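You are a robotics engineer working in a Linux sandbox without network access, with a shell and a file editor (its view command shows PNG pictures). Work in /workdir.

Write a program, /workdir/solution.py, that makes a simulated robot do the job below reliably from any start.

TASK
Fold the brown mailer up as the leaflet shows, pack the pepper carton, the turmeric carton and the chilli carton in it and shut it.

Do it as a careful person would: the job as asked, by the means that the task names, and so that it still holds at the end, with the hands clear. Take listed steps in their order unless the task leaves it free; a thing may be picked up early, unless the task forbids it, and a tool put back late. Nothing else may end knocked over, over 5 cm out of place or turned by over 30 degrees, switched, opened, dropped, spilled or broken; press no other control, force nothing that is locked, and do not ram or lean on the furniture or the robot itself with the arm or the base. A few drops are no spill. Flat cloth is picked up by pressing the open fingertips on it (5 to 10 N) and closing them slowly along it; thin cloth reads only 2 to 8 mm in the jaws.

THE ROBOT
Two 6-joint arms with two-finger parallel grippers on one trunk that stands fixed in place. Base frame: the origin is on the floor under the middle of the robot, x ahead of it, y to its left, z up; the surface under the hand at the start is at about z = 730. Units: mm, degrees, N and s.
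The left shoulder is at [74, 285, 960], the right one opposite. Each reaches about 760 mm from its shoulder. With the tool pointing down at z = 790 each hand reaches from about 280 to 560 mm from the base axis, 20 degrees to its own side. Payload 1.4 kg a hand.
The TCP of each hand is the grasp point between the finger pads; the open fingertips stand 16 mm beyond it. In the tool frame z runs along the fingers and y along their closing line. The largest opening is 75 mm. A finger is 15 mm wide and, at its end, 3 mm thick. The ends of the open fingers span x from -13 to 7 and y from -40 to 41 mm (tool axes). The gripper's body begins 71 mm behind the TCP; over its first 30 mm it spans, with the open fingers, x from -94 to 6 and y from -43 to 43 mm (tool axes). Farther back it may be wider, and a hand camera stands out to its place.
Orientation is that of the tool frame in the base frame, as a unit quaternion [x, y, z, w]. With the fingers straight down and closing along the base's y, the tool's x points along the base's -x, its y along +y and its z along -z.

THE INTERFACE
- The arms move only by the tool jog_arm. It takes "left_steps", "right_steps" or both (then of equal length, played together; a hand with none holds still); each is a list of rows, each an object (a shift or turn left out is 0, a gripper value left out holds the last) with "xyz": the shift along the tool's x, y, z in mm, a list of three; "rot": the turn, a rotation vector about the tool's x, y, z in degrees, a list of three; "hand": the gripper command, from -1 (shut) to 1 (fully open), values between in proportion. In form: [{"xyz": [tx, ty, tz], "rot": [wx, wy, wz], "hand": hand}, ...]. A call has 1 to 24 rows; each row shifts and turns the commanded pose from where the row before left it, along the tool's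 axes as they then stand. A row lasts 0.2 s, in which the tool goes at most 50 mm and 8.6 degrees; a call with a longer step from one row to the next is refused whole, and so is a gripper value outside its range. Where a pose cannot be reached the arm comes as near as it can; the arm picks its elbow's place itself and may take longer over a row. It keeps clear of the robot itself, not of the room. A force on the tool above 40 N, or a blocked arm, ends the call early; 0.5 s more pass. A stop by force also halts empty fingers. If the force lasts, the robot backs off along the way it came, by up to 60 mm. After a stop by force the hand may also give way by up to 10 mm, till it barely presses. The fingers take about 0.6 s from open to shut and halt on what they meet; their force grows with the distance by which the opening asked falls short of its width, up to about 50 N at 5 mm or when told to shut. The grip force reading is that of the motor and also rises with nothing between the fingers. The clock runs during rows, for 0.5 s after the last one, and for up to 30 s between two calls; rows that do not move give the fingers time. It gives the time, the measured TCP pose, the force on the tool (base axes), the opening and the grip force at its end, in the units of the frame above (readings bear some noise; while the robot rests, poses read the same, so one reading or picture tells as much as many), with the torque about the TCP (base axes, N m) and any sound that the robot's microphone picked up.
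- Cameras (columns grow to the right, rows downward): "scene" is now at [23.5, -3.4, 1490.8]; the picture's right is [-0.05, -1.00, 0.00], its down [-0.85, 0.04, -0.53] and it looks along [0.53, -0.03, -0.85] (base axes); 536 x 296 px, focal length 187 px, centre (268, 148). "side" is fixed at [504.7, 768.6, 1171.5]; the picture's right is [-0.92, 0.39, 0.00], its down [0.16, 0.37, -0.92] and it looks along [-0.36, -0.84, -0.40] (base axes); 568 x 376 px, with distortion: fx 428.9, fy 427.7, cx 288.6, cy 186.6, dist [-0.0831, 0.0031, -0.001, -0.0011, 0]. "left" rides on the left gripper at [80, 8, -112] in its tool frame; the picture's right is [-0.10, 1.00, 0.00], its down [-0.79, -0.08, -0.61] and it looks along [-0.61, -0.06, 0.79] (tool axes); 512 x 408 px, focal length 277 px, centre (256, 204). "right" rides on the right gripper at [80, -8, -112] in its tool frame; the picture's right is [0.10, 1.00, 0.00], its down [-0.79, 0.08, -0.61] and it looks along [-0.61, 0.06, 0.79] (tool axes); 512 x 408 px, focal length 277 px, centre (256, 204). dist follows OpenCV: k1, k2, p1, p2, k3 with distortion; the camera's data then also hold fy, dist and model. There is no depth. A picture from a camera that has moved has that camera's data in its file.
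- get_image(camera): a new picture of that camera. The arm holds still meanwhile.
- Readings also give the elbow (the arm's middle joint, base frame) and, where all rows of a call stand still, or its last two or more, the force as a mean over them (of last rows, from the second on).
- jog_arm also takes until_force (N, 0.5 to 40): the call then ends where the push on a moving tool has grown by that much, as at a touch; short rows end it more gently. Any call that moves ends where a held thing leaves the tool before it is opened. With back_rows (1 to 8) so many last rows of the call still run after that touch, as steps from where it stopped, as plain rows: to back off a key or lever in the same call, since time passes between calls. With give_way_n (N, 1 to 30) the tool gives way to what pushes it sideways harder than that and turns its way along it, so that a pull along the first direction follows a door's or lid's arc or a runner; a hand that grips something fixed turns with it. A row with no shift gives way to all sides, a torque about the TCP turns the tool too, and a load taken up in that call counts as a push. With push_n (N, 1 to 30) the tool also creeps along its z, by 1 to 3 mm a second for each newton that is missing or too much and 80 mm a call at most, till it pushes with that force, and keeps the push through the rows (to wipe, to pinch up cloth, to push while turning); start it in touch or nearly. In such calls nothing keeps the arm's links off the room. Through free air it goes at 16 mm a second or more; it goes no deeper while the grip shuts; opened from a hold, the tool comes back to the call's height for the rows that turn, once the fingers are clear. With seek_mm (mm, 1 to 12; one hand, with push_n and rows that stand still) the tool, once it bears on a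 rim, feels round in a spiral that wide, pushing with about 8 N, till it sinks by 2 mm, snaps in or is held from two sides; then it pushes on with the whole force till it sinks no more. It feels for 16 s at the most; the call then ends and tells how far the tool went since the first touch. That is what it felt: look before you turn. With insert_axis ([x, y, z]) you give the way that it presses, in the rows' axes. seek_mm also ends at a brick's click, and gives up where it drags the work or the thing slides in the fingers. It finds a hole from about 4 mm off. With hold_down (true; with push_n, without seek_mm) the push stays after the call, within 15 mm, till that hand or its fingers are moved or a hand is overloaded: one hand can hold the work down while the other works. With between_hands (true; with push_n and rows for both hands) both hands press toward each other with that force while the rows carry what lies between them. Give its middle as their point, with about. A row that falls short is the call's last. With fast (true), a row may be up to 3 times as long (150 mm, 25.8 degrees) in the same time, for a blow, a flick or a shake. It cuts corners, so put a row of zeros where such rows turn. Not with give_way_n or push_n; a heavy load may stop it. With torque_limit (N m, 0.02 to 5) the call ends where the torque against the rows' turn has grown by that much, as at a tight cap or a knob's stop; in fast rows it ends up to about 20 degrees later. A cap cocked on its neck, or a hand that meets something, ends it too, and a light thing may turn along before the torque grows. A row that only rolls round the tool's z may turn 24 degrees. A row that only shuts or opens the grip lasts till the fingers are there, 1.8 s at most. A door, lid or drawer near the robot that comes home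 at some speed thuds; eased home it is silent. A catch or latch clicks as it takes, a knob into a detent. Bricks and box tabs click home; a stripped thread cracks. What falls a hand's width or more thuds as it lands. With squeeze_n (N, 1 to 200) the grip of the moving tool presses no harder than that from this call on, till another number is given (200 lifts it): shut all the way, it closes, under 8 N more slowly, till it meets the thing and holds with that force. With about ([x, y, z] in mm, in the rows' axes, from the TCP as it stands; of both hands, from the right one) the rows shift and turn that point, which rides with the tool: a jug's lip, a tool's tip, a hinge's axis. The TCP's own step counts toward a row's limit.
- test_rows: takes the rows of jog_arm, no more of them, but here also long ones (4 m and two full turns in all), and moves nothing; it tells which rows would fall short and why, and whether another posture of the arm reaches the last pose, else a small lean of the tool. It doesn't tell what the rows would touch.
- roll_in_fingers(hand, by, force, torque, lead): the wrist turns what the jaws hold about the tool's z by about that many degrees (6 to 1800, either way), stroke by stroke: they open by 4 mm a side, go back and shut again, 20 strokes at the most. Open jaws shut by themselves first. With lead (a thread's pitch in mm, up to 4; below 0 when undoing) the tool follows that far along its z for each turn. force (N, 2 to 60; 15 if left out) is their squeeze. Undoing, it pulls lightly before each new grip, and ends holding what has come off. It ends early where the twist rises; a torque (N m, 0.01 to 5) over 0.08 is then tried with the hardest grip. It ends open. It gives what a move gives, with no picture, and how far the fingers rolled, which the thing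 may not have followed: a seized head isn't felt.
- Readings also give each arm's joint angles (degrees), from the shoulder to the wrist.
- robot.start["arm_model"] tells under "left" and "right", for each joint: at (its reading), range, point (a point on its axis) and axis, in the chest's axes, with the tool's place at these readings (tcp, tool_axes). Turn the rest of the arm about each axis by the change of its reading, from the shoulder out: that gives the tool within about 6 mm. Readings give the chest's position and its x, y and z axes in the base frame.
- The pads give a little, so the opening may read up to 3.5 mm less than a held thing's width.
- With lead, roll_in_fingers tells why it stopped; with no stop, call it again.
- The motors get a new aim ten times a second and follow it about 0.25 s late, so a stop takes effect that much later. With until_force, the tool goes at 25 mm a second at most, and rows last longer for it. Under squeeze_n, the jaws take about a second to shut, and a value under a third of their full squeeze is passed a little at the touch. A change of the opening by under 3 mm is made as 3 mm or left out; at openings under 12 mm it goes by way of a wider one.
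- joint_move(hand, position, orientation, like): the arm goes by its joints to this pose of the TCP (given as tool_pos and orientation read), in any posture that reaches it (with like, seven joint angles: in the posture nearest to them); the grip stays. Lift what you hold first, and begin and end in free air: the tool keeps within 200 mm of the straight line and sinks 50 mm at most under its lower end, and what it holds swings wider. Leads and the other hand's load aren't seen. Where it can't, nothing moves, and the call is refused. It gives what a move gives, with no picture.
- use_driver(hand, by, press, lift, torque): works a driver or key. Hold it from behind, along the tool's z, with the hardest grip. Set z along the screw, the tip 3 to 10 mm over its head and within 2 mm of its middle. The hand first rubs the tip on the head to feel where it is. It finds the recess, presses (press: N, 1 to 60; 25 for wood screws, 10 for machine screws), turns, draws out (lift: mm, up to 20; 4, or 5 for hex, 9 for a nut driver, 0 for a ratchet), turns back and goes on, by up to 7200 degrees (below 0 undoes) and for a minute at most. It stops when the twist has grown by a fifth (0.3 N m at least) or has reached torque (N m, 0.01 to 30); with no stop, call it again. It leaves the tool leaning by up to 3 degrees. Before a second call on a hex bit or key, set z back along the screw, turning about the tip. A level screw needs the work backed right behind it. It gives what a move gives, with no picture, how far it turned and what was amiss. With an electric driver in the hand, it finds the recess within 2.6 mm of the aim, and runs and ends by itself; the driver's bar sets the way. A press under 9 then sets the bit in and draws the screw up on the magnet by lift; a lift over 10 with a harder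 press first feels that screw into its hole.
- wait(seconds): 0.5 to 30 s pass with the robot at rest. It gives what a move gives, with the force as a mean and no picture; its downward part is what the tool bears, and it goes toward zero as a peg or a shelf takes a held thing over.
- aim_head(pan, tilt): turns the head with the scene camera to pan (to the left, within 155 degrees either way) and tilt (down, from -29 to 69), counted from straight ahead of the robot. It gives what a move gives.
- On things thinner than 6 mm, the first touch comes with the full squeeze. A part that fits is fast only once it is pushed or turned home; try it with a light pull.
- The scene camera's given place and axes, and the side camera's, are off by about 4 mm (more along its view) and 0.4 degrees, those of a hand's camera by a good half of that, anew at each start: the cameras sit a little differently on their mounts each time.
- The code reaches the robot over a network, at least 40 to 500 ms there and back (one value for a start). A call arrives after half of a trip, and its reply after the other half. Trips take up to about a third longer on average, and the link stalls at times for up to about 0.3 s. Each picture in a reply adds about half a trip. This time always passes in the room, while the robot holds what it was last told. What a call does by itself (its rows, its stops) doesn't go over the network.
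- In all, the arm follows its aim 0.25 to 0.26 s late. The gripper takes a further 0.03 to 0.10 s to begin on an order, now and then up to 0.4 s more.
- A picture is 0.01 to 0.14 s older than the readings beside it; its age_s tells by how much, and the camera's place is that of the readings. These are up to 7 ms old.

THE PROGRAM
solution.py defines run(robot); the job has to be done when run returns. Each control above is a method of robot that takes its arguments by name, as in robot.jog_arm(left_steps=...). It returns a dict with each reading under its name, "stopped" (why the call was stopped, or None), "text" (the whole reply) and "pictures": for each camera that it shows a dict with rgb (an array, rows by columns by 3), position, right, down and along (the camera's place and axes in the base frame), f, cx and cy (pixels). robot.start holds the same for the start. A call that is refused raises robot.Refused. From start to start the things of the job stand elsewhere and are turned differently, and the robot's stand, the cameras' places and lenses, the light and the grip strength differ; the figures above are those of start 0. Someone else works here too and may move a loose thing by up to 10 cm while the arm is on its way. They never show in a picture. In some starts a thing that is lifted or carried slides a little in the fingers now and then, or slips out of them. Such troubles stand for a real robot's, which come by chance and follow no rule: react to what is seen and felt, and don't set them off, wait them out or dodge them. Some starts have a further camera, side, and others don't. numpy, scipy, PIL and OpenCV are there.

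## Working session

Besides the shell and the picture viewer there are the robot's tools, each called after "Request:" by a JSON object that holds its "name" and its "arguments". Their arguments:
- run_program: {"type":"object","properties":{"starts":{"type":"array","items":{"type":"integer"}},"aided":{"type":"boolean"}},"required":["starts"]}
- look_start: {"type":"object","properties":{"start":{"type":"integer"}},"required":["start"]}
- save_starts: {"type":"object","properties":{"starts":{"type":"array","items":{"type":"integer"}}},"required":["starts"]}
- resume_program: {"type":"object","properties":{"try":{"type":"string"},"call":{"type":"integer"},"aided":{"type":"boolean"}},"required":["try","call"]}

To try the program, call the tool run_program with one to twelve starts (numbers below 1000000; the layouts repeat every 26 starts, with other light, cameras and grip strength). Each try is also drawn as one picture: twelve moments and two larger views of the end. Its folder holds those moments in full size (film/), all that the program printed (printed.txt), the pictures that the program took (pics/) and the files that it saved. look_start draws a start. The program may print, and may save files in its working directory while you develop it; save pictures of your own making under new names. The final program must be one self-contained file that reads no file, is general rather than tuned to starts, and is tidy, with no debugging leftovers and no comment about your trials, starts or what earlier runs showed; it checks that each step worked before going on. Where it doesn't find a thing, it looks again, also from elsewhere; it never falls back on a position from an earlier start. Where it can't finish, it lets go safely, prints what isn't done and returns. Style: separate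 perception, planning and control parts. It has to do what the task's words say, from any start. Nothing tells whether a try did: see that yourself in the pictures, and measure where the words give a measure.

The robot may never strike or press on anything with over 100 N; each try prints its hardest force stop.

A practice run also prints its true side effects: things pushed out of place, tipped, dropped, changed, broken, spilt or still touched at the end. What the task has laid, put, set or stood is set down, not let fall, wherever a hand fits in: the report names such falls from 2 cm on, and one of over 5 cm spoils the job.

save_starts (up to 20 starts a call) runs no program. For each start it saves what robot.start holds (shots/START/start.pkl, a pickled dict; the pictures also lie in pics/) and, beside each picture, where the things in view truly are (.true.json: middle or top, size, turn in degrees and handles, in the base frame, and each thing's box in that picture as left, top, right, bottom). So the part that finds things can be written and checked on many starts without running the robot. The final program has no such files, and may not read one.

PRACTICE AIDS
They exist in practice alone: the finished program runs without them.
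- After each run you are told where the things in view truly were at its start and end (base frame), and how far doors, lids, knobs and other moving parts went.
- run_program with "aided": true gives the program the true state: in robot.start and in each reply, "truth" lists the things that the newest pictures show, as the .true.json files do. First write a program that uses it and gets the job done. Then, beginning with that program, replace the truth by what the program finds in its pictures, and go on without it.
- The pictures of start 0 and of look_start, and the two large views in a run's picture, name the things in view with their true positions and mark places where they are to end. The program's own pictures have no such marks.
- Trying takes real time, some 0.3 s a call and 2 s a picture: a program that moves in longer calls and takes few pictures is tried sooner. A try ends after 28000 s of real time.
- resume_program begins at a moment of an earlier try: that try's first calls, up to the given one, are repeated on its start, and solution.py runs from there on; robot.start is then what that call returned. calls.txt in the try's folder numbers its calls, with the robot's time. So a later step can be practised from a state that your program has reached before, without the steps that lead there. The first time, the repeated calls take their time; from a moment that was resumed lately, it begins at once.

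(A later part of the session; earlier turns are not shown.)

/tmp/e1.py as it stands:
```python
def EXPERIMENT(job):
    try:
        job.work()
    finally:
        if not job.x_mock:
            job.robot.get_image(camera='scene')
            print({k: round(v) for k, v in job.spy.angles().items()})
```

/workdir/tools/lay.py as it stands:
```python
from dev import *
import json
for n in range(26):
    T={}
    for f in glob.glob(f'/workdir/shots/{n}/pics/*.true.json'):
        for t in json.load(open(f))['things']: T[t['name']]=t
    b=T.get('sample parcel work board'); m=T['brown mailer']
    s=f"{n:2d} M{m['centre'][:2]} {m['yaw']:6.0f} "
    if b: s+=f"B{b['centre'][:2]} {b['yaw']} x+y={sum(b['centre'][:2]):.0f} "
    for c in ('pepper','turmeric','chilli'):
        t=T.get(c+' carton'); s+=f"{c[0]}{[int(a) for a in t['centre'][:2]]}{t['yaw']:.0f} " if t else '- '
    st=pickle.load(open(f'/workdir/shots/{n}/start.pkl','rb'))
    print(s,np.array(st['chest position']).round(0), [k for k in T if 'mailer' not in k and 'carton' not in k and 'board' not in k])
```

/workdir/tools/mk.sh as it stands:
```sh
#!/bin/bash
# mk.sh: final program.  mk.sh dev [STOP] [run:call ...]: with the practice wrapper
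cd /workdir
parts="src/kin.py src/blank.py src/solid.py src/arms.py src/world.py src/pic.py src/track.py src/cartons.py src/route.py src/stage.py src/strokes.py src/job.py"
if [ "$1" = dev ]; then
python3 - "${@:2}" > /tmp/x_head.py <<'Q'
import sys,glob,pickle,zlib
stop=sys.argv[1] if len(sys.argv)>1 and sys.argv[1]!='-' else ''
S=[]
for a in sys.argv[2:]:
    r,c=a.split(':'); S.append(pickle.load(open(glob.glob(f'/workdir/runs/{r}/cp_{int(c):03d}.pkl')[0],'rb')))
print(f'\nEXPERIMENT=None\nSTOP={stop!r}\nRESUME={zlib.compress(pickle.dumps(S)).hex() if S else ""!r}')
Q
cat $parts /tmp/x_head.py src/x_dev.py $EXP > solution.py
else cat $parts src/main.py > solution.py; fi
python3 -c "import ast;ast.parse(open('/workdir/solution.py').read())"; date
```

```bash
cd /workdir; cat src/stage.py src/arms.py src/main.py
```

```text
def way_between(first, last, count):
    """Poses along a straight, evenly turning way over the board."""
    turn = wrap(heading(last) - heading(first))
    return [pose(rot(Z, turn * t) @ first[:3, :3], first[:3, 3] + (last - first)[:3, 3] * t) for t in np.linspace(0, 1, count)]


Pull = namedtuple('Pull', 'gap z opening longest cameras leans')


class Stager:
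    """Picks places on the board, and how the hands stand there so that they keep clear of things and of the robot."""
    TIPS = 6
    BEST_PLACE, OVERHANG = np.array([382.0, 4.0]), 16.0
    SLOTS = [(-42, -47), (9, 9), (48, 46)]
    LANES = np.array([(u, v, 0) for u in range(100, 201, 20) for v in range(110, 191, 20)]
                     + [(s * u, v, 0) for s in (-1, 1) for u in range(190, 271, 20) for v in range(-45, 26, 14)])
    LEANS = [lean for lean in product(range(-60, 61, 12), range(-60, 37, 6)) if np.hypot(*lean) < 66]
    UPRIGHT = [lean for lean in LEANS if np.hypot(*lean) < 33]
    RAKE = Pull(14, 6, 28, 999, (-90, 90), [(0, v) for v in range(-50, 51, 10)])
    HOOKS = Pull(16, 6, 0, 75, (0, 180), LEANS), Pull(9, 9, 0, 75, (0, 180), LEANS)
    PRESSES = [Pull(-inside, 17, 0, 90, (90, -90, 45, 135, 0, 180), leans) for leans, inside in product((UPRIGHT, LEANS), (19, 12))]

    def __init__(self, arms, world):
        self.arms, self.world = arms, world

    def room(self, side, aim, things):
        """The least clearance of an arm at an aim, its joints' limits included."""
        arm = self.arms[side]
        q = arm.solve(replace(aim, force=np.zeros(3)))
        margin = arm.kin.margin(q)
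        if margin < -10:
            return 1.5 * margin
        solids = arm.solids(q, aim.opening)
        beads, sizes = solids.beads()
        each = solids.distances(things).min(1, initial=99)
        each[:self.TIPS] += 5
        floor = (self.world.headroom(beads) - sizes)[solids.owner >= self.TIPS].min() + 4
        return min(1.5 * margin, floor, (TRUNK.distances(beads) - sizes).min() - 8, each.min())

    def gap(self, aims):
        """How far the arms are apart at these aims."""
        right, left = (self.arms[side].solids(self.arms[side].solve(aims[side]), aims[side].opening) for side in (RIGHT, LEFT))
        beads, sizes = left.beads()
        return (right.distances(beads) - sizes).min()

    def work_place(self, at_edge=False):
        """Where the mailer faces the robot; at the edge, the right corner of its flat front wall overhangs the board."""
        board, corner = self.world.board, apply(level(0, 0, -90, 0), [70, -87, 0])
        spots = np.mgrid[-400:401, slice(1) if at_edge else slice(-9, 28, 3), :1].reshape(3, -1).T - (BOARD[1] / 2 + self.OVERHANG) * Y
        spots = (apply(board, spots) - corner)[:, :2]
        return level(*spots[np.argmin((spots - self.BEST_PLACE) ** 2 @ [3, 1])], -90, BOARD_Z + 1)

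    def taken_ground(self, goal):
        """Points on the board that the blank passes on its way to a goal, or the fingers as they slide under it there."""
        points = [self.world.card(frame) for frame in way_between(self.world.mailer, goal, 9)] + [apply(goal, self.LANES)]
        points.append(apply(self.work_place(), self.LANES[self.LANES[:, 1] < 100]))
        return cKDTree(np.concatenate(points)[:, :2])

    def in_the_way(self, goal):
        ground = self.taken_ground(goal)
        return [name for name, T in self.world.cartons.items() if ground.query(apply(T, CARTON_TOP)[:, :2])[0].min() < 14]

    def nearer_hand(self, name):
        return min(self.arms, key=lambda side: np.linalg.norm(self.arms[side].kin.base - self.world.cartons[name][:3, 3]))

    def free_runs(self, name, spots):
        """What a carton lacks on its straight ways to these spots: room beside other things, and the board under it."""
        start = self.world.cartons[name][:2, 3]
        others = [apply(T, CARTON_TOP) for other, T in self.world.cartons.items() if other != name]
        things = cKDTree(np.concatenate([self.world.card()] + others)[:, :2])
        room = things.query(start + (spots - start)[:, None] * np.linspace(0.1, 1, 10)[:, None])[0]
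        lacks = [42 - self.world.board_margin(spots), min(42, things.query(start)[0] - 4) - room.min(1)]
        return np.maximum(lacks, 0).sum(0), room[:, -1]

    def free_spot(self, side, name, ground=None):
        """A place on the board to which a carton can be drawn straight, and where the hand can take it however it lies."""
        spots = np.mgrid[200:720:10, -460:461:10].reshape(2, -1).T.astype(float)
        length, reach = (np.linalg.norm(spots - point[:2], axis=1) for point in (self.world.cartons[name][:, 3], self.arms[side].kin.base))
        lack, room = self.free_runs(name, spots)
        lack += np.maximum(30 - length, 0) + (np.maximum(60 - ground.query(spots)[0], 0) if ground else 0)
        ease = np.minimum(np.min([spots[:, 0] - 320, 515 - reach, room - 70], 0), 25)
        return spots[np.argmax(ease * (0.3 if ground else 1) - 10 * lack - 0.06 * length)]

    def facing(self, side, point):
        """A frame on the board whose v points away from an arm's foot."""
        out = point[:2] - self.arms[side].kin.base[:2]
        return level(*point[:2], np.degrees(np.arctan2(out[1], out[0])) - 90, BOARD_Z)

    @staticmethod
    def hovering(aim):
        return aim.moved(25 * Z).backed(35).opened(60 - 30 * abs(aim.R[2, 1]))

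    def fingertip(self, side, hand, spot, leans, things):
        """The room of a hand whose fingertips come down on a spot, and its aim, at the least of these leans that leaves enough."""
        best = -99, None
        for lean in sorted(leans, key=np.linalg.norm):
            aim = hand(*spot, lean=lean)
            if self.arms[side].margin(aim) > 3:
                room = min(self.room(side, at, things) for at in (aim, aim.moved(25 * Z), self.hovering(aim)))
                best = max(best, (min(room, 14) - 0.06 * np.linalg.norm(lean), aim), key=lambda option: option[0])
                if room > 12:
                    break
        return best

    def carton_pull(self, side, name, goal):
        """The first and last aims of a pull towards a goal, and where it leaves the carton.

        Two fingertips rake it along from behind. Where they can't, one hooks it, or else presses on its top, for a short way."""
        carton, things = self.world.cartons[name], self.world.obstacles(but=name)
        whole = np.append(goal - carton[:2, 3], 0)
        pulls = [*product((self.RAKE, self.HOOKS[0], self.PRESSES[0]), [0]), *product(self.HOOKS, (0, 25, -25, 50, -50)), *product(self.PRESSES[1:], [0])]
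        for (gap, z, opening, longest, cameras, leans), swerve in pulls:
            length, way = min(np.linalg.norm(whole), longest), rot(Z, swerve) @ unit(whole)
            frame, end = level(*carton[:2, 3], np.degrees(np.arctan2(way[1], way[0])) + 90, BOARD_Z), (carton[:3, 3] + length * way)[:2]
            if swerve and self.free_runs(name, end[None])[0] > 8:
                continue
            rim = apply(inv(frame) @ carton, CARTON_RIM)
            behind = rim[np.abs(rim[:, 0]) < 12 + opening / 2, 1].max() + gap if gap > 0 else rim[np.abs(rim[:, 0]) < 3, 1].min() - gap
            for camera in cameras:
                hand = Hand(frame, side, camera=camera, tip=LOWEST, opening=opening)
                room, first = self.fingertip(side, hand, (0, behind, z), leans, things)
                if room > 1:
                    room, last = self.fingertip(side, hand, (0, min(behind, 22) - length, z), leans, things)
                if room > 1:
                    return *(replace(aim, force=-15 * (gap < 0) * Z) for aim in (first, last)), end
        raise Trouble(f'the {name} carton is out of reach')

    def carton_hold(self, side, frame, lean, opening):
        return Hand(frame, side, lean=(0, -lean), camera=-90, opening=opening)(0, -3, -3.5)

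    def carton_grip(self, side, name):
        """How far the hand leans, and its aim, to take a carton across its width; None where there is no room for it."""
        things, options = self.world.obstacles(but=name), []
        for lean in (22, 27, 32, 37):
            for half in (0, 180):
                aim = self.carton_hold(side, self.world.cartons[name] @ pose(rot(Z, half)), lean, 66)
                room = min(self.room(side, aim.moved(z * Z), things) for z in (0, 45))
                options.append((min(room, 12) - 0.1 * abs(lean - 34), lean, aim))
        room, *grip = max(options, key=lambda option: option[0])
        return grip if room > 4 else None

    def held_carton(self, lean):
        """A gripped carton as a solid in the tool's frame."""
        return inv(self.carton_hold(RIGHT, np.eye(4), lean, 0).pose()), CARTON / 2, 2.0

    def carton_place(self, side, lean, nudge=0.0):
        """Aims over the first free slot, down in it and at its end.

        The carton is tilted as far as it takes to keep the hand off the side walls and the lid."""
        down, home = max(self.SLOTS, key=lambda slot: min([abs(slot[1] - T[0, 3]) for T in self.world.packed.values()] + [30]))

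        def hold(u, lift):
            roll, pitch = np.clip((abs(u) - 32) * 0.75, 0, 14), max(32 - lean, 0)
            frame = self.world.mailer @ pose(rot(Y, -np.sign(u) * roll) @ rot(X, pitch), [u, 6, 9.5 + lift + roll / 3 + pitch / 2])
            return self.carton_hold(side, frame, lean, 30)

        return hold(down + nudge, 72), hold(down + nudge, 1.5), hold(home, 0)

    def carton_shove(self, side):
        """The way of the shut fingers that push the second carton up to the first, to make room for the third."""
        shut = lambda u, z: self.carton_hold(side, self.world.mailer @ pose(p=[u, 10, z]), 32, 0)
        return [shut(43, 34), shut(43, 15), shut(16, 15), shut(16, 15), shut(23, 16)]

    def drag(self, goal):
        """The way of the blank in one stroke towards a goal, and of the two fingertips that press on it."""
        first, turn = self.world.mailer, wrap(heading(goal) - heading(self.world.mailer))
        pivot = pose(p=[0, 60, 0])
        strokes = int(np.ceil(abs(turn) / 50 + 1e-6))
        frames = [F @ inv(pivot) for F in way_between(first @ pivot, goal @ pivot, 6 * strokes + 1)[:7]]
        across = frames[3][1, :3]
        ring = 12 * np.array([(np.cos(a), np.sin(a), 0) for a in np.arange(8) * np.pi / 4])
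        things, options = self.world.obstacles(), []
        for v, half, left, camera in product((0, 30, 60, 100, 140), (110, 90, 70), (0, 25, 50), (-70, -40)):
            spots = {s: v * Y + (left - s * half) * across for s in self.arms}
            if any((panel_at(spot + ring) < 0).any() for spot in spots.values()):
                continue
            ways = {s: [Hand(level(*apply(F, spot)[:2], -90, BOARD_Z + 1), s, (7, -6), camera, LOWEST)(0, 0, 1) for F in frames]
                    for s, spot in spots.items()}
            ends = [{s: way[k] for s, way in ways.items()} for k in (0, -1)]
            room = [min(self.room(s, aim, things), self.world.board_margin(aim.point) - 14) for end in ends for s, aim in end.items()]
            room += [self.gap(end) - 18 for end in ends]
            options.append((min(*room, 12) + 0.06 * half - 0.01 * (v + left) - 0.002 * camera, ways))
        return frames[-1], max(options, key=lambda option: option[0])[1]

    def viewpoint(self, side, frame, spot, lean, camera, distance):
        """An aim at which a spot of a frame lies in the clear upper part of a hand's picture."""
        return Hand(frame, side, lean, camera, np.array([80, -8, -112]) + distance * unit([-0.36, 0.03, 0.93]), 75)(*spot)

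    def aside(self, side):
        """A hand out of the head's view of the board."""
        return Hand(level(300, 0, -90, BOARD_Z), side, lean=(10, -10), opening=75)(430, -20, 240)

    def at_rest(self, side):
        """A hand beside the mailer, out of the other's way."""
        return Hand(level(*self.world.mailer[:2, 3], -90, BOARD_Z), side, lean=(20, -10), camera=-60, opening=75)(190, -30, 130)


RIGHT, LEFT = 1, -1
TIP = np.array([0.0, 0.0, 16.0])


class Trouble(Exception):
    """A step that cannot be carried on as planned."""


class NoWay(Trouble):
    """A place to which a hand finds no way."""


class Failure(Exception):
    """A step that did not work for all its tries."""


@dataclass
class Aim:
    """Where a point of the hand shall be, how the hand is turned and opened, and how hard it pushes there."""
    point: np.ndarray
    R: np.ndarray
    tip: np.ndarray = field(default_factory=TIP.copy)
    force: np.ndarray = field(default_factory=lambda: np.zeros(3))
    opening: float = 0.0

    def pose(self):
        return pose(self.R, self.point - self.R @ self.tip)

    def moved(self, shift):
        return replace(self, point=self.point + shift, force=np.zeros(3))

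    def backed(self, way):
        return self.moved(-way * self.R[:, 2])

    def opened(self, opening):
        return replace(self, opening=float(opening))

    def towards(self, goal, t):
        mix = lambda a, b: a + (b - a) * t
        return Aim(mix(self.point, goal.point), self.R @ from_rotvec(t * rotvec(self.R.T @ goal.R)),
                   mix(self.tip, goal.tip), mix(self.force, goal.force), mix(self.opening, goal.opening))


class Arm:
    """One arm: its geometry as calibrated, and what it was last told."""
    STIFFNESS = np.array([280.0, 280.0, 280.0, 22.0, 20.0, 15.0])
    USUAL = np.array([10.0, 40.0, 95.0, 35.0, 75.0, 0.0])

    def __init__(self, side, start):
        self.side = side
        self.name = 'right' if side == RIGHT else 'left'
        self.kin = Kinematics(start['arm_model'][self.name], np.array(start['chest position']))
        self.carry()
        along, right = unit([-0.61, 0.061 * side, 0.792]), unit([0.1 * side, 1, 0])
        self.eye_design = pose(np.column_stack([right, np.cross(along, right), along]), [80, -8 * side, -111.5])
        self.set_errors(np.zeros(24))
        self.read(start)
        self.sent_opening = self.width
        self.forget()

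    def carry(self, *load):
        """From now on these solids, given in the tool's frame, ride with the hand."""
        self.shape = ArmShape(self.kin, self.side, load)

    def set_errors(self, errors):
        """Six numbers each: the foot's pose, the joints' offsets, how these change with the angle, and the camera's seat."""
        self.errors = errors
        foot, self.zeros, self.slopes, seat = errors.reshape(4, 6)
        self.mount = nudge(self.kin.base, foot)
        self.eye = self.eye_design @ nudge(np.zeros(3), seat)

    def recalibrate(self, errors):
        """Takes a new calibration; the hand stays where it is, so its aim changes."""
        q = self.solve(replace(self.aim, force=np.zeros(3)))
        self.set_errors(errors)
        T = self.pose_at(q)
        self.aim = replace(self.aim, point=apply(T, self.aim.tip), R=T[:3, :3])

    def swing(self, q):
        return np.sin(np.radians(q - self.USUAL))

    def offsets(self, q):
        return self.zeros + self.slopes * self.swing(q)

    def read(self, reply):
        n = self.name
        self.reading = pose(Rot.from_quat(reply[n + '_orientation']).as_matrix(), reply[n + '_tool_pos'])
        self.width, self.squeeze = reply[n + '_gripper_width'], reply[n + '_grasp_force']
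        self.force = np.array(reply.get(n + '_mean force', reply[n + '_contact_force']))

    def forget(self):
        """Take the measured pose for the commanded one."""
        self.command = self.reading.copy()
        self.rest_at(self.joints(), self.sent_opening)

    def rest_at(self, q, opening):
        T = self.pose_at(q)
        self.aim = Aim(apply(T, TIP), T[:3, :3], opening=opening)

    def joints(self):
        return self.kin.ik(self.reading)

    def pose_at(self, q):
        return self.mount @ self.kin.fk(q + self.offsets(q))

    def where(self, tip=None):
        """Where a point of the hand is by the readings."""
        return apply(self.pose_at(self.joints()), self.aim.tip if tip is None else tip)

    def bears_down(self):
        return self.force[2] > 8

    def solve(self, aim):
        """The joint command for an aim, its push included."""
        q = self.kin.ik(inv(self.mount) @ aim.pose())
        if aim.force.any():
            q = q + np.degrees(self.kin.torques(q, apply(inv(self.mount), aim.point), aim.force) / self.STIFFNESS)
        return q - self.offsets(q - self.offsets(q))

    def margin(self, aim):
        return self.kin.margin(self.solve(aim))

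    def nearest(self, aim):
        """The aim, with the hand leaned about its point as little as the joints need."""
        if self.margin(aim) > 1.5:
            return aim
        leaned = lambda turn: replace(aim, R=from_rotvec(turn) @ aim.R)
        turn, _ = climb(lambda turn: min(self.margin(leaned(turn)), 2) - 0.2 * np.linalg.norm(turn), np.zeros(3), [4, 4, 4])
        return leaned(turn) if np.linalg.norm(turn) < 11 else aim

    def solids(self, q, opening):
        return self.shape.solids(q + self.offsets(q), opening, self.mount)


class Driver:
    """Turns aims and joint paths into the robot's rows."""
    ROWS, ROW_MM, ROW_DEG = 24, 48.0, 8.3

    def __init__(self, robot):
        self.robot = robot
        self.arms = {side: Arm(side, robot.start) for side in (RIGHT, LEFT)}
        self.heard = ''

    def note(self, reply):
        for arm in self.arms.values():
            arm.read(reply)
        self.reply = reply
        self.heard += str(reply.get('heard') or '')

    def sounds(self):
        """What was heard since this was last asked."""
        heard, self.heard = self.heard, ''
        return heard

    def move(self, ways, speed=60.0, rest=0):
        """Each hand goes through its aims on straight lines; the hands pass aims of the same number together."""
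        ways = {s: [self.arms[s].nearest(aim) for aim in (w if isinstance(w, list) else [w])] for s, w in ways.items()}
        count = max(map(len, ways.values()))
        ways = {s: [self.arms[s].aim] + w + w[-1:] * (count - len(w)) for s, w in ways.items()}
        paths = {s: [] for s in ways}
        for k in range(count):
            rows = max(self.rows_between(w[k], w[k + 1], speed) for w in ways.values())
            for s, w in ways.items():
                for t in np.arange(1, rows + 1) / rows:
                    aim = w[k].towards(w[k + 1], t)
                    q = self.arms[s].solve(aim)
                    if self.arms[s].kin.margin(q) < 0:
                        raise NoWay(f'the {self.arms[s].name} hand does not reach {aim.point.round()}')
                    paths[s].append((q, aim.opening))
        self.play(paths, rest)
        for s, w in ways.items():
            self.arms[s].aim = w[-1]

    @staticmethod
    def rows_between(a, b, speed):
        way = np.linalg.norm(b.point - a.point) + np.linalg.norm(b.force - a.force) + abs(b.opening - a.opening) / 3
        return max(1, int(np.ceil(max(way / (0.2 * speed), np.linalg.norm(rotvec(a.R.T @ b.R)) / 6.0) - 1e-6)))

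    def play(self, paths, rest=0):
        """Runs lists of (joint angles, opening), one entry a row or more where the step is too long."""
        count = max(map(len, paths.values())) + rest
        paths = {s: p + p[-1:] * (count - len(p)) for s, p in paths.items()}
        rows = {s: [] for s in paths}
        for k in range(count):
            poses = {s: self.arms[s].kin.fk(p[k][0]) for s, p in paths.items()}
            steps = {s: inv(self.arms[s].command) @ T for s, T in poses.items()}
            parts = 1 + int(max(self.haste(D, paths[s][max(k - 1, 0)][0], paths[s][k][0]) for s, D in steps.items()))
            for s, D in steps.items():
                rows[s] += self.split(self.arms[s], D, parts, paths[s][k][1], paths[s][-1][1])
                self.arms[s].command = poses[s]
        total = len(next(iter(rows.values())))
        size = int(np.ceil(total / np.ceil(total / self.ROWS)))
        for k in range(0, total, size):
            self.note(self.robot.jog_arm(**{self.arms[s].name + '_steps': r[k:k + size] for s, r in rows.items()}))
            hitch = self.reply['stopped'] or next((key for key in self.reply if 'out of reach' in key), None)
            if hitch:
                for s in rows:
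                    self.arms[s].sent_opening = self.arms[s].width
                    self.arms[s].forget()
                raise (Trouble if self.reply['stopped'] else NoWay)(hitch)

    def haste(self, step, before, after):
        """How many rows a step is worth; an elbow that is almost straight has to go slowly."""
        elbow = max(min(before[2], after[2]), 20)
        shift, turn = np.linalg.norm(step[:3, 3]) / self.ROW_MM, np.linalg.norm(rotvec(step[:3, :3])) / self.ROW_DEG
        return max(shift * max(50 / elbow, 1) ** 2, turn, 5 * abs(after[2] - before[2]) / elbow)

    @staticmethod
    def split(arm, D, parts, opening, last_opening):
        turn = rotvec(D[:3, :3]) / parts
        rows = [{'xyz': (from_rotvec(turn * k).T @ D[:3, 3] / parts).round(4).tolist(), 'rot': turn.round(5).tolist()}
                for k in range(parts)]
        change = abs(opening - arm.sent_opening)
        if change >= 3 or (change > 0.5 and opening == last_opening):
            rows[0]['hand'] = float(np.clip(opening / 37.5 - 1, -1, 1))
            arm.sent_opening = opening
        return rows

    def wait(self, seconds):
        self.note(self.robot.wait(seconds=seconds))


def run(robot):
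    job = Job(robot)
    try:
        job.work()
    except (Failure, Trouble, robot.Refused) as failure:
        print(f'Not done: {failure}, and the steps after it.')
        job.give_up()
```

```bash
cd /workdir; EXP=/tmp/e1.py tools/mk.sh dev; time START=1,13 python3 tools/mock.py 2>&1 | tail -30; python3 tools/lay.py
```

```text
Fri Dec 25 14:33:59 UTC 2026
######## start 1
 195s fold_ears/fold_ear.1    !!lm=4j3
 199s go_to_view/reach    !!lm=2j3
 243s fold_ears/fold_ear.1    !!rm=4j3
 247s go_to_view/reach    !!rm=2j3
 463s work/close_row    !!arms=2j5
ALL DONE 551.9999999999916
cpu 17
######## start 13
 229s fold_ears/fold_ear.1    !!lm=2j3
 277s fold_ears/fold_ear.1    !!rm=2j3
 282s go_to_view/reach    !!rm=3j3
 502s work/close_row    !!arms=1j5
ALL DONE 591.1999999999964
cpu 21
 0 M[237.0, -30.0]    -90 B[305.0, -30.0] -90.0 x+y=275 p[276, 310]-164 t[217, -333]-117 c[354, -392]95  [ -0.  -0. 960.] []
 1 M[401.0, 5.0]    -45 p[256, 248]-132 t[552, -187]-11 c[677, -146]-64  [  0.   0. 960.] []
 2 M[472.0, -66.0]    -45 p[385, 172]-72 t[704, -135]-22 c[714, -325]-17  [  0.  -0. 960.] []
 3 M[472.0, -66.0]    -45 B[520.0, -18.0] -45.0 x+y=502 p[310, 218]-2 t[591, -317]116 c[670, -124]160  [  0.   0. 960.] []
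 4 M[472.0, -66.0]    -45 p[397, 173]-70 t[610, -318]28 c[689, -200]-80  [ -0.  -0. 960.] []
 5 M[441.0, 36.0]    -25 B[520.0, 53.0] -45.0 x+y=573 p[313, 301]-17 t[615, -208]-98 c[750, -226]1  [ -0.  -0. 960.] []
 6 M[472.0, 5.0]    -45 B[520.0, 53.0] -45.0 x+y=573 p[269, 75]-117 t[670, -270]139 c[755, -199]-151  [  0.  -0. 960.] []
 7 M[401.0, -66.0]    -45 B[449.0, -18.0] -45.0 x+y=431 p[216, 96]106 t[538, -317]134 c[593, -133]124  [ -0.  -0. 960.] []
 8 M[472.0, 5.0]    -45 B[520.0, 53.0] -45.0 x+y=573 p[339, 243]-136 t[742, -218]161 c[639, -236]69  [  0.   0. 960.] []
 9 M[472.0, 5.0]    -45 B[520.0, 53.0] -45.0 x+y=573 p[313, 271]-69 t[637, -268]-89 c[715, -231]35  [ -0.   0. 960.] []
10 M[400.0, 29.0]   -171 B[449.0, -18.0] -45.0 x+y=431 p[184, 120]-130 t[544, -255]122 c[629, -329]107  [ -0.   0. 960.] []
11 M[435.0, -63.0]    -46 p[272, 220]31 t[694, -294]-10 c[658, -108]100  [ -0.  -0. 960.] []
12 M[401.0, 5.0]    -45 B[449.0, 53.0] -45.0 x+y=502 p[269, 255]-87 t[562, -238]147 c[467, -187]124  [ -0.   0. 960.] []
13 M[401.0, -66.0]    -45 B[449.0, -18.0] -45.0 x+y=431 p[216, 7]-156 t[617, -248]51 c[595, -140]114  [  0.  -0. 960.] []
14 M[432.0, -94.0]    -18 B[438.0, -10.0] -45.0 x+y=428 p[230, 196]140 t[706, -233]90 c[591, -336]142  [ -0.  -0. 960.] []
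15 M[366.0, -30.0]    -45 p[209, 223]76 t[601, -270]161 c[641, -203]-148  [ -0.  -0. 960.] []
16 M[401.0, 5.0]    -45 B[449.0, 53.0] -45.0 x+y=502 p[242, 271]150 t[604, -281]-44 c[632, -90]-102  [ -0.   0. 960.] []
17 M[348.0, -14.0]    -45 B[365.0, 63.0] -45.0 x+y=428 p[234, 255]75 t[630, -144]52 c[526, -233]124  [ -0.  -0. 960.] []
18 M[499.0, -104.0]    -47 B[487.0, 8.0] -45.0 x+y=495 p[331, 228]-5 t[676, -260]-31 c[768, -223]61  [  0.  -0. 960.] []
19 M[401.0, -66.0]    -45 p[339, 158]103 t[580, -308]59 c[676, -245]-128  [  0.   0. 960.] []
20 M[453.0, 17.0]    -45 B[501.0, 65.0] -45.0 x+y=566 p[248, 286]-171 t[707, -219]-176 c[738, -125]-68  [  0.   0. 960.] []
21 M[409.0, -74.0]    -45 B[457.0, -26.0] -45.0 x+y=431 p[229, 222]46 t[668, -263]-64 c[479, -267]117  [ -0.   0. 960.] []
22 M[472.0, 5.0]    -45 B[520.0, 53.0] -45.0 x+y=573 p[330, 288]-161 t[609, -233]159 c[763, -155]-72  [  0.  -0. 960.] []
23 M[472.0, -66.0]    -45 B[520.0, -18.0] -45.0 x+y=502 p[371, 169]134 t[725, -185]-118 c[712, -289]156  [  0.   0. 960.] []
24 M[436.0, -30.0]    -45 B[484.0, 18.0] -45.0 x+y=502 p[238, 180]-33 t[572, -260]92 c[666, -293]81  [ -0.   0. 960.] []
25 M[401.0, 5.0]    -45 B[449.0, 53.0] -45.0 x+y=502 p[210, 288]-141 t[602, -138]123 c[713, -145]73  [  0.  -0. 960.] []
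real	0m38.255s
user	0m38.356s
sys	0m0.082s
```

```bash
cd /workdir; cat src/cartons.py src/route.py src/solid.py; cat tools/mock.py
```

```text
class CartonFinder:
    """Finds the cartons on the board by their colour against the wood, and fits a box's outline to each."""
    COLOURS = {'pepper': (-0.35, -0.06), 'turmeric': (-0.02, 0.57), 'chilli': (0.65, 0.01)}
    MIDDLE = BOARD_Z + CARTON[2] / 2

    def __init__(self, picture, world):
        self.picture, self.world = picture, world
        self.pixels = np.dstack(np.indices(picture.free.shape)[::-1]).astype(float)
        ground = picture.on_plane(self.pixels, BOARD_Z)
        way = np.linalg.norm(ground - picture.camera[:3, 3], axis=2)
        margin = world.board_margin(ground)
        self.on_wood, self.over_wood = ((picture.free > 0.5) & (margin > least) for least in (3 + 0.008 * way, -35))
        self.pixel_area = (way / picture.f) ** 2
        chroma = -np.diff(picture.logs, axis=2)
        self.chroma = chroma - (np.median(chroma[self.on_wood], axis=0) if self.on_wood.any() else 0)

    def blob(self, name):
        """The outline of the largest patch of a carton's colour or None, and the pixels that tell.

        Those just beyond the board's edge don't, where the table has that colour too."""
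        colour = np.array(self.COLOURS[name])
        along, across = (self.chroma @ axis / (colour @ colour) for axis in (colour, [-colour[1], colour[0]]))
        rim = self.over_wood & ~self.on_wood
        known = self.on_wood if (along[rim] > 0.3).sum() > 0.25 * rim.sum() else self.over_wood
        mask = np.uint8(known & (along > 0.55) & (np.abs(across) < 0.45 * along))
        size = 1 + 2 * int(5 / np.sqrt(np.median(self.pixel_area[mask > 0]))) if mask.any() else 1
        count, labels = cv2.connectedComponents(cv2.dilate(mask, np.ones((size, size))))
        areas = np.bincount(labels.ravel(), (mask * self.pixel_area).ravel(), count)
        return cv2.convexHull(np.int32(self.pixels[(labels == areas.argmax()) & (mask > 0)])) if areas.max() > 350 else None, known

    def outlines(self, x):
        """Those of a whole carton at (x, y, yaw) and of its top."""
        corners, _ = self.picture.project(apply(level(*x, self.MIDDLE), CARTON_CORNERS))
        return [cv2.convexHull(np.float32(some))[:, 0] for some in (corners, corners[1::2])]

    @staticmethod
    def cover(hull, pixels):
        """How much of each pixel an outline covers."""
        normals = (np.roll(hull, -1, 0) - hull) @ [[0, 1], [-1, 0]]
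        normals /= np.linalg.norm(normals, axis=1, keepdims=True)
        return np.clip((pixels @ normals.T - (hull * normals).sum(1)).min(1) + 0.5, 0, 1)

    def find(self, name):
        """By how many millimetres a carton's pose may be off, and that pose; or None. Its sides may lose their colour in the shade."""
        picture, (hull, known) = self.picture, self.blob(name)
        if hull is None:
            return None
        patch = cv2.fillConvexPoly(np.zeros(known.shape, np.uint8), hull, 1) > 0
        centre = picture.on_plane(self.pixels[patch].mean(0), self.MIDDLE)
        points = picture.on_plane(self.pixels, self.MIDDLE + 6)
        near = np.linalg.norm(points - centre, axis=2) < 75
        stride = max(1, int(np.sqrt(near.sum() / 5000)))
        near &= (self.pixels % stride == 0).all(2)
        frames = [self.world.mailer @ F for F in panel_frames(self.world.angles).values()]
        unseen = ~known[near] | covered(points[near], picture.camera[:3, 3], frames)
        pixels = self.pixels[near]
        weights = np.where(patch[near], 0.9, np.where(unseen, -0.03, -0.06)), np.where(patch[near], 0.15, np.where(unseen, -0.03, -1.0))
        score = lambda x: 100 * sum(self.cover(hull, pixels) @ w for hull, w in zip(self.outlines(x), weights)) / patch[near].sum()
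        x, fit = max((climb(score, [*centre[:2], yaw], [6, 6, 12], 5) for yaw in (0, 60, 120)), key=lambda found: found[1])
        whole, top = self.outlines(x)
        of_whole, of_top = (patch.sum() / cv2.contourArea(hull) for hull in (whole, top))
        in_view = stride ** 2 * self.cover(whole, pixels) @ (patch[near] | ~unseen) / cv2.contourArea(whole)
        flaws = [40 * (0.92 - of_top), 40 * (of_whole - 1.08), 25 * (0.93 - in_view), 0.2 * (88 - fit), 15 - self.world.board_margin(x)]
        doubt = np.sqrt(self.pixel_area[patch].mean()) + np.maximum(flaws, 0).sum()
        return (doubt, level(*x, self.MIDDLE)) if fit > 60 and of_whole > 0.2 else None


class Eyes:
    """Takes pictures and keeps the world up to date with them."""

    def __init__(self, robot, arms, world):
        self.robot, self.arms, self.world = robot, arms, world
        self.tracker = Tracker(arms, world)

    def picture(self, side=None):
        """A picture from a hand's camera or the head's, without the robot and what it carries."""
        arm = self.arms.get(side)
        name = arm.name if arm else 'scene'
        picture = Picture(self.robot.get_image(camera=name)['pictures'][name], arm)
        picture.hide(TRUNK)
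        for other in self.arms.values():
            picture.hide(other.solids(other.joints(), other.width))
        return picture

    def find_blank(self, scene):
        """Looks all over the head's picture for the board and the flat blank."""
        view = TopView(scene, BOARD_Z)
        if self.world.board is None:
            self.world.board, _ = view.find_board()
        self.world.mailer = view.find_blank(self.world)[0] @ pose(p=Z)
        self.tracker.loosen(6, 2)
        return self.tracker.update([scene])

    def find_mailer(self, scene):
        """Looks in the head's picture for the mailer as it was last folded."""
        self.world.mailer = level(*next(self.tracker.hunt([scene])), BOARD_Z + 1)
        return True

    def find_cartons(self, pictures, names=CartonFinder.COLOURS, doubt=np.inf):
        """Notes the cartons that these pictures show, and tells by how much each may be off."""
        finders, doubts = [CartonFinder(picture, self.world) for picture in pictures], {}
        for name in names:
            if found := [sight for finder in finders if (sight := finder.find(name)) and sight[0] < doubt]:
                doubts[name], place = min(found, key=lambda sight: sight[0])
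                self.world.note_carton(name, place)
        return doubts


class Router:
    """Finds ways through free air, past the things on the board and the other arm."""
    ROOM = 14.0

    def __init__(self, arms, world):
        self.arms, self.world = arms, world

    def clearance(self, solids, things, other):
        """How far an arm is from the board and the things on it, and from the rest of the robot."""
        points, radii = solids.beads()
        room = min((self.world.headroom(points) - radii).min(), solids.distances(things).min(initial=99))
        return np.array([room, min((part.distances(points) - radii).min() for part in (TRUNK, other)) - 6])

    def steps(self, arm, stations):
        """Joint angles and openings along straight lines in joint space, a row apart."""
        path = []
        for (q0, w0), (q1, w1) in zip(stations, stations[1:]):
            poses = [arm.kin.fk(q0 + (q1 - q0) * t) for t in np.linspace(0, 1, 5)]
            D = [inv(a) @ b for a, b in zip(poses, poses[1:])]
            rows = max(max(np.linalg.norm(d[:3, 3]) / 36, np.linalg.norm(rotvec(d[:3, :3])) / 8.0) for d in D) * 4
            rows = max(1, int(np.ceil(max(rows, np.abs(q1 - q0).max() / 12, abs(w1 - w0) / 25))))
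            path += [(q0 + (q1 - q0) * t, w0 + (w1 - w0) * t) for t in np.arange(1, rows + 1) / rows]
        return path

    def candidates(self, arm, goal):
        start = arm.aim.moved(np.zeros(3))
        for height in (0, 45, 80, 125, 175, 235):
            for aside in (0, 70, 150):
                vias = []
                for aim in (start, goal):
                    lift = max(0.0, BOARD_Z + height - aim.point[2])
                    over = aim.moved(lift * Z + np.clip(260 - aim.point[0], 0, lift) * X)
                    vias.append([over, over.moved(-arm.side * aside * Y)][:2 if aside else 1])
                stations = [(arm.solve(a), a.opening) for a in [start] + vias[0] + vias[1][::-1] + [goal]]
                stations = stations[:1] + [s for s in stations[1:-1] if arm.kin.margin(s[0]) > 1] + stations[-1:]
                stations = [s for k, s in enumerate(stations) if k == 0 or np.abs(s[0] - stations[k - 1][0]).max() > 0.01 or s[1] != stations[k - 1][1]]
                yield self.steps(arm, stations) or stations

    def way(self, side, goal, other_aim):
        """The shortest free path of one arm to an aim, and how far its clearance falls short."""
        arm, mate = self.arms[side], self.arms[-side]
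        if arm.margin(goal) < 0:
            raise NoWay(f'the {arm.name} hand does not reach {goal.point.round()}')
        things, other = self.world.obstacles(), mate.solids(mate.solve(other_aim), other_aim.opening)
        gap = lambda q, w: self.clearance(arm.solids(q, w), things, other)
        first = (arm.solve(arm.aim.moved(np.zeros(3))), arm.aim.opening)
        last = (arm.solve(goal), goal.opening)
        ends = [(first[0], gap(*first)), (last[0], np.maximum(gap(*last), [-99, 8]))]
        needed = lambda q: np.minimum(self.ROOM, np.minimum(*[g - 1 + 0.5 * np.abs(q - end).max() for end, g in ends]))
        best = None
        for path in sorted(self.candidates(arm, goal), key=len):
            short = 0.0
            for (q0, w0), (q1, w1) in zip([first] + path, path):
                short = max([short] + [max(needed(q) - gap(q, max(w0, w1))) for q in ((q0 + q1) / 2, q1)])
                if best and short >= best[1]:
                    break
            if best is None or short < best[1]:
                best = (path, short)
            if short <= 0:
                break
        return best

    def together(self, paths):
        """Whether both arms keep apart when they run their paths at once."""
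        at = lambda s, k: self.arms[s].solids(*paths[s][min(k, len(paths[s]) - 1)])
        gaps = []
        for k in range(max(map(len, paths.values()))):
            points, radii = at(LEFT, k).beads()
            gaps.append((at(RIGHT, k).distances(points) - radii).min())
        return min(gaps) > min(30.0, gaps[0] - 1, gaps[-1] - 1)

    def plan(self, goals):
        """A list of moves, each with the paths of one arm or both."""
        if len(goals) == 1:
            (side, goal), = goals.items()
            options = [{side: self.way(side, goal, self.arms[-side].aim)}]
        else:
            options = []
            for s in goals:
                options.append({s: self.way(s, goals[s], self.arms[-s].aim), -s: self.way(-s, goals[-s], goals[s])})
                if max(short for _, short in options[-1].values()) <= 0:
                    break
        worst = lambda option: max(short for _, short in option.values())
        option = min(options, key=worst)
        if worst(option) > self.ROOM - 4:
            raise NoWay(f'no free way ({worst(option):.0f} mm short)')
        paths = {s: path for s, (path, _) in option.items()}
        return [paths] if len(paths) == 2 and self.together(paths) else [{s: p} for s, p in paths.items()]


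def block(x, y, z, radius=0.0):
    """A box with rounded edges: (frame, half sizes of its core, radius)."""
    lo, hi = np.sort(np.array([x, y, z], float), axis=1).T
    return pose(np.eye(3), (lo + hi) / 2), (hi - lo) / 2 - radius, radius


def capsule(a, b, radius):
    a, b = np.asarray(a, float), np.asarray(b, float)
    z = unit(b - a)
    x = unit(np.cross(z, [0.3, 0.5, 0.8]))
    return pose(np.column_stack([x, np.cross(z, x), z]), (a + b) / 2), np.array([0, 0, np.linalg.norm(b - a) / 2]), radius


class Solids:
    """A set of rounded boxes."""

    def __init__(self, frames, halves, radii):
        self.frames, self.halves, self.radii = np.array(frames), np.array(halves), np.array(radii)
        grids = []
        for half, radius in zip(self.halves, self.radii):
            ticks = [np.linspace(-h, h, 1 + int(np.ceil(2 * h / max(25.0, radius)))) for h in half]
            grids.append(np.stack(np.meshgrid(*ticks), -1).reshape(-1, 3))
        self.owner = np.repeat(np.arange(len(grids)), [len(g) for g in grids])
        self.grid = np.concatenate(grids)

    def placed(self, frames):
        other = copy(self)
        other.frames = frames
        return other

    def distances(self, points):
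        """The distance of each point from each solid, below zero inside it."""
        local = (points[None] - self.frames[:, None, :3, 3]) @ self.frames[:, :3, :3]
        out = np.abs(local) - self.halves[:, None]
        return np.linalg.norm(np.maximum(out, 0), axis=2) + np.minimum(out.max(2), 0) - self.radii[:, None]

    def beads(self):
        """Points on the cores, with the radius around each."""
        frames = self.frames[self.owner]
        return np.einsum('nij,nj->ni', frames[:, :3, :3], self.grid) + frames[:, :3, 3], self.radii[self.owner]


class ArmShape:
    """The room that an arm takes up, with what it carries."""
    FINGER = [(16, 2, -9, 4), (2, -12, -16, 6), (-12, -24, -28, 11), (-24, -36, -44, 16), (-36, -51, -70, 23), (-51, -66, -80, 23)]

    def __init__(self, kin, side, load=()):
        self.kin = kin
        camera = np.array([80, -8 * side, -112])
        hand = [block((-94, 6), (-43, 43), (-101, -66), 4), capsule((-44, 0, -115), (-44, 0, -175), 30),
                block(*np.column_stack([camera - 13, camera + 13]), 5), capsule((-20, 0, -125), camera, 5)]
        p, a = kin.points, kin.axes
        wrist = apply(kin.home, kin.wrist)
        out = unit(p[4] - wrist)
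        fingers = [block((back, 7), (0, s * thick), (z0, z1)) for z0, z1, back, thick in self.FINGER for s in (-1, 1)]
        parts = [(5, kin.home @ T, half, radius) for T, half, radius in [*fingers, *hand, *load]] + [
            (3, *capsule(wrist + 45 * out, wrist + 70 * out, 30)), (3, *capsule(p[3], wrist + 55 * out, 22)),
            (2, *capsule(p[3] - 15 * a[3], p[3] + 15 * a[3], 32)), (2, *capsule(p[2], p[3], 33))]
        self.links = [part[0] for part in parts]
        self.shut = Solids(*list(zip(*parts))[1:])
        self.spread = np.zeros_like(self.shut.frames)
        self.spread[:len(fingers), :3, 3] = np.outer([-0.5, 0.5] * len(self.FINGER), kin.home[:3, 1])

    def solids(self, q, opening, mount):
        links = mount @ np.array(self.kin.frames(q))
        return self.shut.placed(links[self.links] @ (self.shut.frames + opening * self.spread))


TRUNK = Solids(*zip(block((-200, 162), (-430, 430), (783, 860)), *(capsule((60, y, 860), (60, y, 985), 66) for y in (-300, 300))))
# kinematic mock: plays solution.py (dev build) with perfect perception, reports clearances after each move
import sys,os,copy,pickle,json,glob,time,traceback
sys.path.insert(0,'/workdir/tools')
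import numpy as np, geo
from dev import tile
G={'__name__':'sol'}; exec(compile(open('/workdir/solution.py').read(),'solution.py','exec'),G); globals().update({k:v for k,v in G.items() if not k.startswith('__')})
NAMES=[f'f{i}' for i in range(6) for s in 'ab']+['body','motor','cam','rod','j5','l4','j4','fore','x']
BOARDS={1:(449,53),2:(520,-18),4:(520,-18),11:(484,-14),15:(414,18),19:(449,-18)}
LEVEL=int(os.environ.get('ALL',0))
class Mock:
    class Refused(Exception): pass
    def __init__(s,n=1):
        s.start=pickle.load(open(f'/workdir/shots/{n}/start.pkl','rb')); s.num=n
        T={}
        for f in glob.glob(f'/workdir/shots/{n}/pics/*.true.json'):
            for t in json.load(open(f))['things']: T[t['name']]=t
        s.things=T
        s.T={h:pose(Rot.from_quat(s.start[h+'_orientation']).as_matrix(),s.start[h+'_tool_pos']) for h in ('left','right')}
        s.w={h:75 for h in s.T}; s.t=0; s.n=0; s.worst={}; s.ims=[]; s.tags=[]
    def attach(s,job):
        s.job=job; w=job.world; tr=job.eyes.tracker; P=lambda t,z: level(*t['centre'][:2],t['yaw'],z)
        def blank(scene):
            b=s.things.get('sample parcel work board'); w.board=P(b,740) if b else level(*BOARDS[s.num],-45,740)
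            if w.mailer is None:
                w.mailer=P(s.things['brown mailer'],741)
                for c in ('pepper','turmeric','chilli'): w.cartons[c]=P(s.things[c+' carton'],748.5)
            return True
        def update(pictures,far=False,or_else=None):
            s.t+=1
            for p in pictures:
                if p.arm: tr.fits[p.arm.side]+=1
            return True
        def picture(side=None):
            s.t+=.5; return type('P',(),{'arm':job.arms.get(side)})
        job.eyes.find_blank=job.eyes.find_mailer=blank; tr.update=update; job.eyes.picture=picture
        def fc(p,names=('pepper','turmeric','chilli'),doubt=0):
            if doubt:
                for k,n in enumerate(names):
                    if n not in w.cartons: w.packed[n]=pose(p=[job.stager.SLOTS[k][1],6,9])
            return {n:1 for n in names if n in w.cartons or n in w.packed}
        job.eyes.find_cartons=fc
        play,stroke=job.driver.play,job.stroke
        def play2(*a):
            play(*a)
            st=[f.name for f in traceback.extract_stack() if f.name not in ('play2','move','ensure','<lambda>','stroke','stroke2','action2')]
            s.tag='/'.join(st[-2:]); s.pending and s.mark(s.tag)
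        def stroke2(side,keys,speed=60.,rest=0):
            s.pending=False
            for k,key in enumerate(keys):
                stroke(side,[key],speed); s.t-=.9*(k>0); s.mark(f'{s.tag}.{k}')
            s.pending=True
        s.pending=True; job.driver.play=play2; job.stroke=stroke2; job.say=lambda t,m=True: print('   ',t)
        G['print']=lambda *a,**k: None if str(a[0]).startswith('==') and not LEVEL else print(*a,**k)
        job.driver.sounds=lambda:'click'
    def low(s,k,v,info):
        if k not in s.worst or v<s.worst[k][0]: s.worst[k]=(v,info)
    def check(s):
        S={}
        for a in s.job.arms.values():
            q=a.kin.ik(s.T[a.name]); S[a.name]=so=a.solids(q,s.w[a.name]); p,r=so.beads()
            room=np.minimum(q-a.kin.limits[:,0],a.kin.limits[:,1]-q); room[2]-=20
            s.low(a.name[0]+'m',room.min(),f'j{room.argmin()+1}')
            s.low(a.name[0]+'plat',(TRUNK.distances(p)-r).min(),'')
            s.low(a.name[0]+'floor',(s.job.world.headroom(p)-r)[so.owner>=10].min(),'')
        p,r=S['left'].beads(); d=S['right'].distances(p)-r; s.low('arms',d.min(),NAMES[d.min(1).argmin()]); s.S=S
    def mark(s,tag):
        s.check(); w=s.job.world; fr=panel_frames(w.angles); out=''
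        for h,so in s.S.items():
            hits=[]
            for n,p in [] if w.mailer is None else [(n,apply(w.mailer@fr[n],p)) for n,p in PANEL_POINTS.items()]+[(n,apply(T,CARTON_TOP)) for n,T in w.cartons.items()]:
                P=p[p[:,2]>745]
                if len(P):
                    d=so.distances(P).min(1)
                    if d.min()<5: hits.append(f'{n}:{NAMES[d.argmin()]}:{d.min():.0f}')
            if hits: out+=f' {h[0]}[{" ".join(hits)}]'
        lim={'m':4,'plat':9,'floor':-1,'arms':18}
        bad=' '.join(f'{k}={v[0]:.0f}{v[1]}' for k,v in s.worst.items() if v[0]<lim[k if k=='arms' else k[1:]])
        rep=bad==getattr(s,'bad',''); s.bad=bad
        if (bad and not rep) or (out and LEVEL) or LEVEL>1: print(f'{s.t:4.0f}s {tag:14s}',out if LEVEL else '','  !!'+bad if bad else '')
        s.worst={}
        if any(a in tag for a in sys.argv[1:]):
            hands={a.name:(a.pose_at(a.kin.ik(s.T[a.name])),s.w[a.name]) for a in s.job.arms.values()}
            for eye in json.loads(os.environ.get('EYES','[[60,-520,330],[520,160,300]]')):
                s.ims.append(geo.scene(w.mailer,w.angles,hands,eye,tag,620,size=(480,400)))
    def reply(s):
        s.n+=1
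        r=dict(time=s.t,stopped=None,text='')
        for h in s.T:
            r[h+'_tool_pos']=s.T[h][:3,3].tolist(); r[h+'_orientation']=Rot.from_matrix(s.T[h][:3,:3]).as_quat().tolist()
            r[h+'_contact_force']=[0,0,4.]; r[h+'_grasp_force']=3*(s.w[h]<27); r[h+'_gripper_width']=38.2 if abs(s.w[h]-30)<.1 and any(f.name in ('take_carton','pack') for f in traceback.extract_stack()) else max(s.w[h],1.2)
        return r
    def jog_arm(s,left_steps=None,right_steps=None,**k):
        S={h:v for h,v in (('left',left_steps),('right',right_steps)) if v}
        for i in range(len(next(iter(S.values())))):
            for h,v in S.items():
                assert np.linalg.norm(v[i]['xyz'])<=50 and np.linalg.norm(v[i]['rot'])<=8.6
                s.T[h]=s.T[h]@pose(from_rotvec(v[i].get('rot',[0,0,0])),v[i].get('xyz',[0,0,0]))
                if 'hand' in v[i]: s.w[h]=(v[i]['hand']+1)*37.5
            s.t+=.2; s.check()
        s.t+=.9
        return s.reply()
    def wait(s,seconds): s.t+=seconds; return s.reply()
    def aim_head(s,**k): return s.reply()
os.chdir('/tmp')
for n in os.environ.get('START','1').split(','):
    m=Mock(int(n)); t0=time.time(); print('######## start',n)
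    G['run'](m); print('cpu',round(time.time()-t0))
    if m.ims: tile(m.ims,4,'m')
```

```bash
cd /workdir; diff old/src_053/strokes.py src/strokes.py; diff old/src_053/job.py src/job.py; ALL=2 START=1 python3 tools/mock.py 2>&1 | grep -n "close_row"
```

```text
126,130c126,134
<     def row_push(self, side):
<         """With a side wall between the open fingers, the inner one goes down along it and pushes the cartons off it."""
<         hand, end = self.hand(side, camera=-90, lean=(0, -32), opening=44, tip=(0, 22, 16)), 65 - 3 * side
<         way = [hand(u, -1, z) for u, z in ((68, 32), (80, 28), (80, 11), (end, 11), (end + 5, 24))]
<         return [way[0].backed(55), *way, way[-1].backed(65)]
---
>     def row_finger(self, side, u, z, opening=44, push=0):
>         """The inner finger's pad, with a side wall between the open fingers."""
>         return self.hand(side, camera=-90, lean=(0, -32), opening=opening, tip=(0, opening / 2, 16))(u, 1, z, force=(push, 0, 0))
> 
>     def row_squeeze(self, side, z):
>         """The inner finger pushes the cartons off a side wall till the outer one meets it, and lets go. The right wing needs more room."""
>         opening = 21 + 3 * side
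>         away = self.row_finger(side, 91 - opening, z + 13, 36)
>         return self.row_finger(side, 85.5 - opening, z, opening, -4), [self.row_finger(side, 89 - opening, z, 36), away, away.backed(65)]
186c186
<         self.ensure('pushing the cartons together', lambda: self.row_closed, self.close_row)
---
>         self.ensure('pushing the cartons together', lambda: self.row_closed, self.close_row, 4)
428c428
<         for _ in range(7):
---
>         for _ in range(9):
462a463,464
>         if len(self.world.packed) == 1:
>             self.move({side: [arm.aim.backed(26), *self.stager.carton_shove(side)]}, 50)
481c483
<             if name in self.eyes.find_cartons(pictures, doubt=10):
---
>             if name in self.eyes.find_cartons(pictures, [name], 14):
485,492c487,502
<         """Pushes the cartons together from both side walls, to make room for the lid's wings."""
<         ways = {side: self.strokes.row_push(side) for side in self.arms}
<         self.reach({side: way[0] for side, way in ways.items()})
<         self.move({side: way[1:4] for side, way in ways.items()}, 60, rest=1)
<         self.move({side: way[4] for side, way in ways.items()}, 30, rest=1)
<         self.move({side: way[5:] for side, way in ways.items()}, 100)
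<         self.eyes.find_cartons(self.look(4, 2), doubt=10)
<         self.row_closed = len(self.world.packed) == len(CartonFinder.COLOURS)
---
>         """Pushes the cartons together from both side walls, to make room for the lid's wings.
> 
>         A finger that lands on a carton drags it off the wall instead, and has to come again."""
>         finger, heights = self.strokes.row_finger, dict.fromkeys(self.arms, 23)
>         self.reach({side: finger(side, 68, 32).backed(55) for side in self.arms})
>         self.move({side: [finger(side, 68, 32), finger(side, 80, 28)] for side in self.arms})
>         for _ in range(3):
>             heights = {side: z if self.arms[side].bears_down() else z - 4 for side, z in heights.items()}
>             self.move({side: finger(side, 80, z, push=3) for side, z in heights.items()}, 40, rest=1)
>         landed = any(arm.bears_down() for arm in self.arms.values())
>         ways = {side: self.strokes.row_squeeze(side, z) for side, z in heights.items()}
>         self.move({side: squeeze for side, (squeeze, _) in ways.items()}, 30, rest=2)
>         span = np.linalg.norm(self.arms[LEFT].where() - self.arms[RIGHT].where())
>         self.move({side: away for side, (_, away) in ways.items()}, 80)
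>         self.eyes.find_cartons(self.look(4, 2), doubt=5)
>         self.row_closed = not landed and span < 3 * CARTON[0] + 24 and len(self.world.packed) == len(CartonFinder.COLOURS)
243: 454s close_row/reach  
244: 456s work/close_row  r[fearR:f1:3 bearR:f0:3 topR:f2:1 innerR:f0:1] l[fearL:f1:3 bearL:f0:3 topL:f1:1 innerL:f0:1] 
245: 458s work/close_row  r[fearR:f2:-5 bearR:f0:1 outerR:f1:-2 topR:f2:-4 innerR:f2:-4] l[fearL:f2:-5 bearL:f0:1 outerL:f1:-2 topL:f2:-4 innerL:f2:-4] 
246: 459s work/close_row  r[fearR:f2:-4 bearR:f1:-0 outerR:f2:-2 topR:f3:-5 innerR:f3:-4] l[fearL:f2:-4 bearL:f1:-0 outerL:f1:-2 topL:f3:-5 innerL:f2:-5] 
247: 460s work/close_row  r[fearR:f2:-5 bearR:f0:1 wingR:body:4 outerR:f1:-2 topR:f3:-6 innerR:f3:-4] l[fearL:f2:-5 bearL:f0:1 outerL:f2:-2 topL:f3:-6 innerL:f3:-4] 
248: 463s work/close_row  r[fearR:f2:-2 bearR:f1:3 wingR:body:3 outerR:f3:-5 topR:f3:-5 innerR:f3:-6] l[fearL:f2:-2 bearL:f1:3 outerL:f3:-5 topL:f3:-5 innerL:f3:-6]   !!arms=2j5
249: 465s work/close_row  
```

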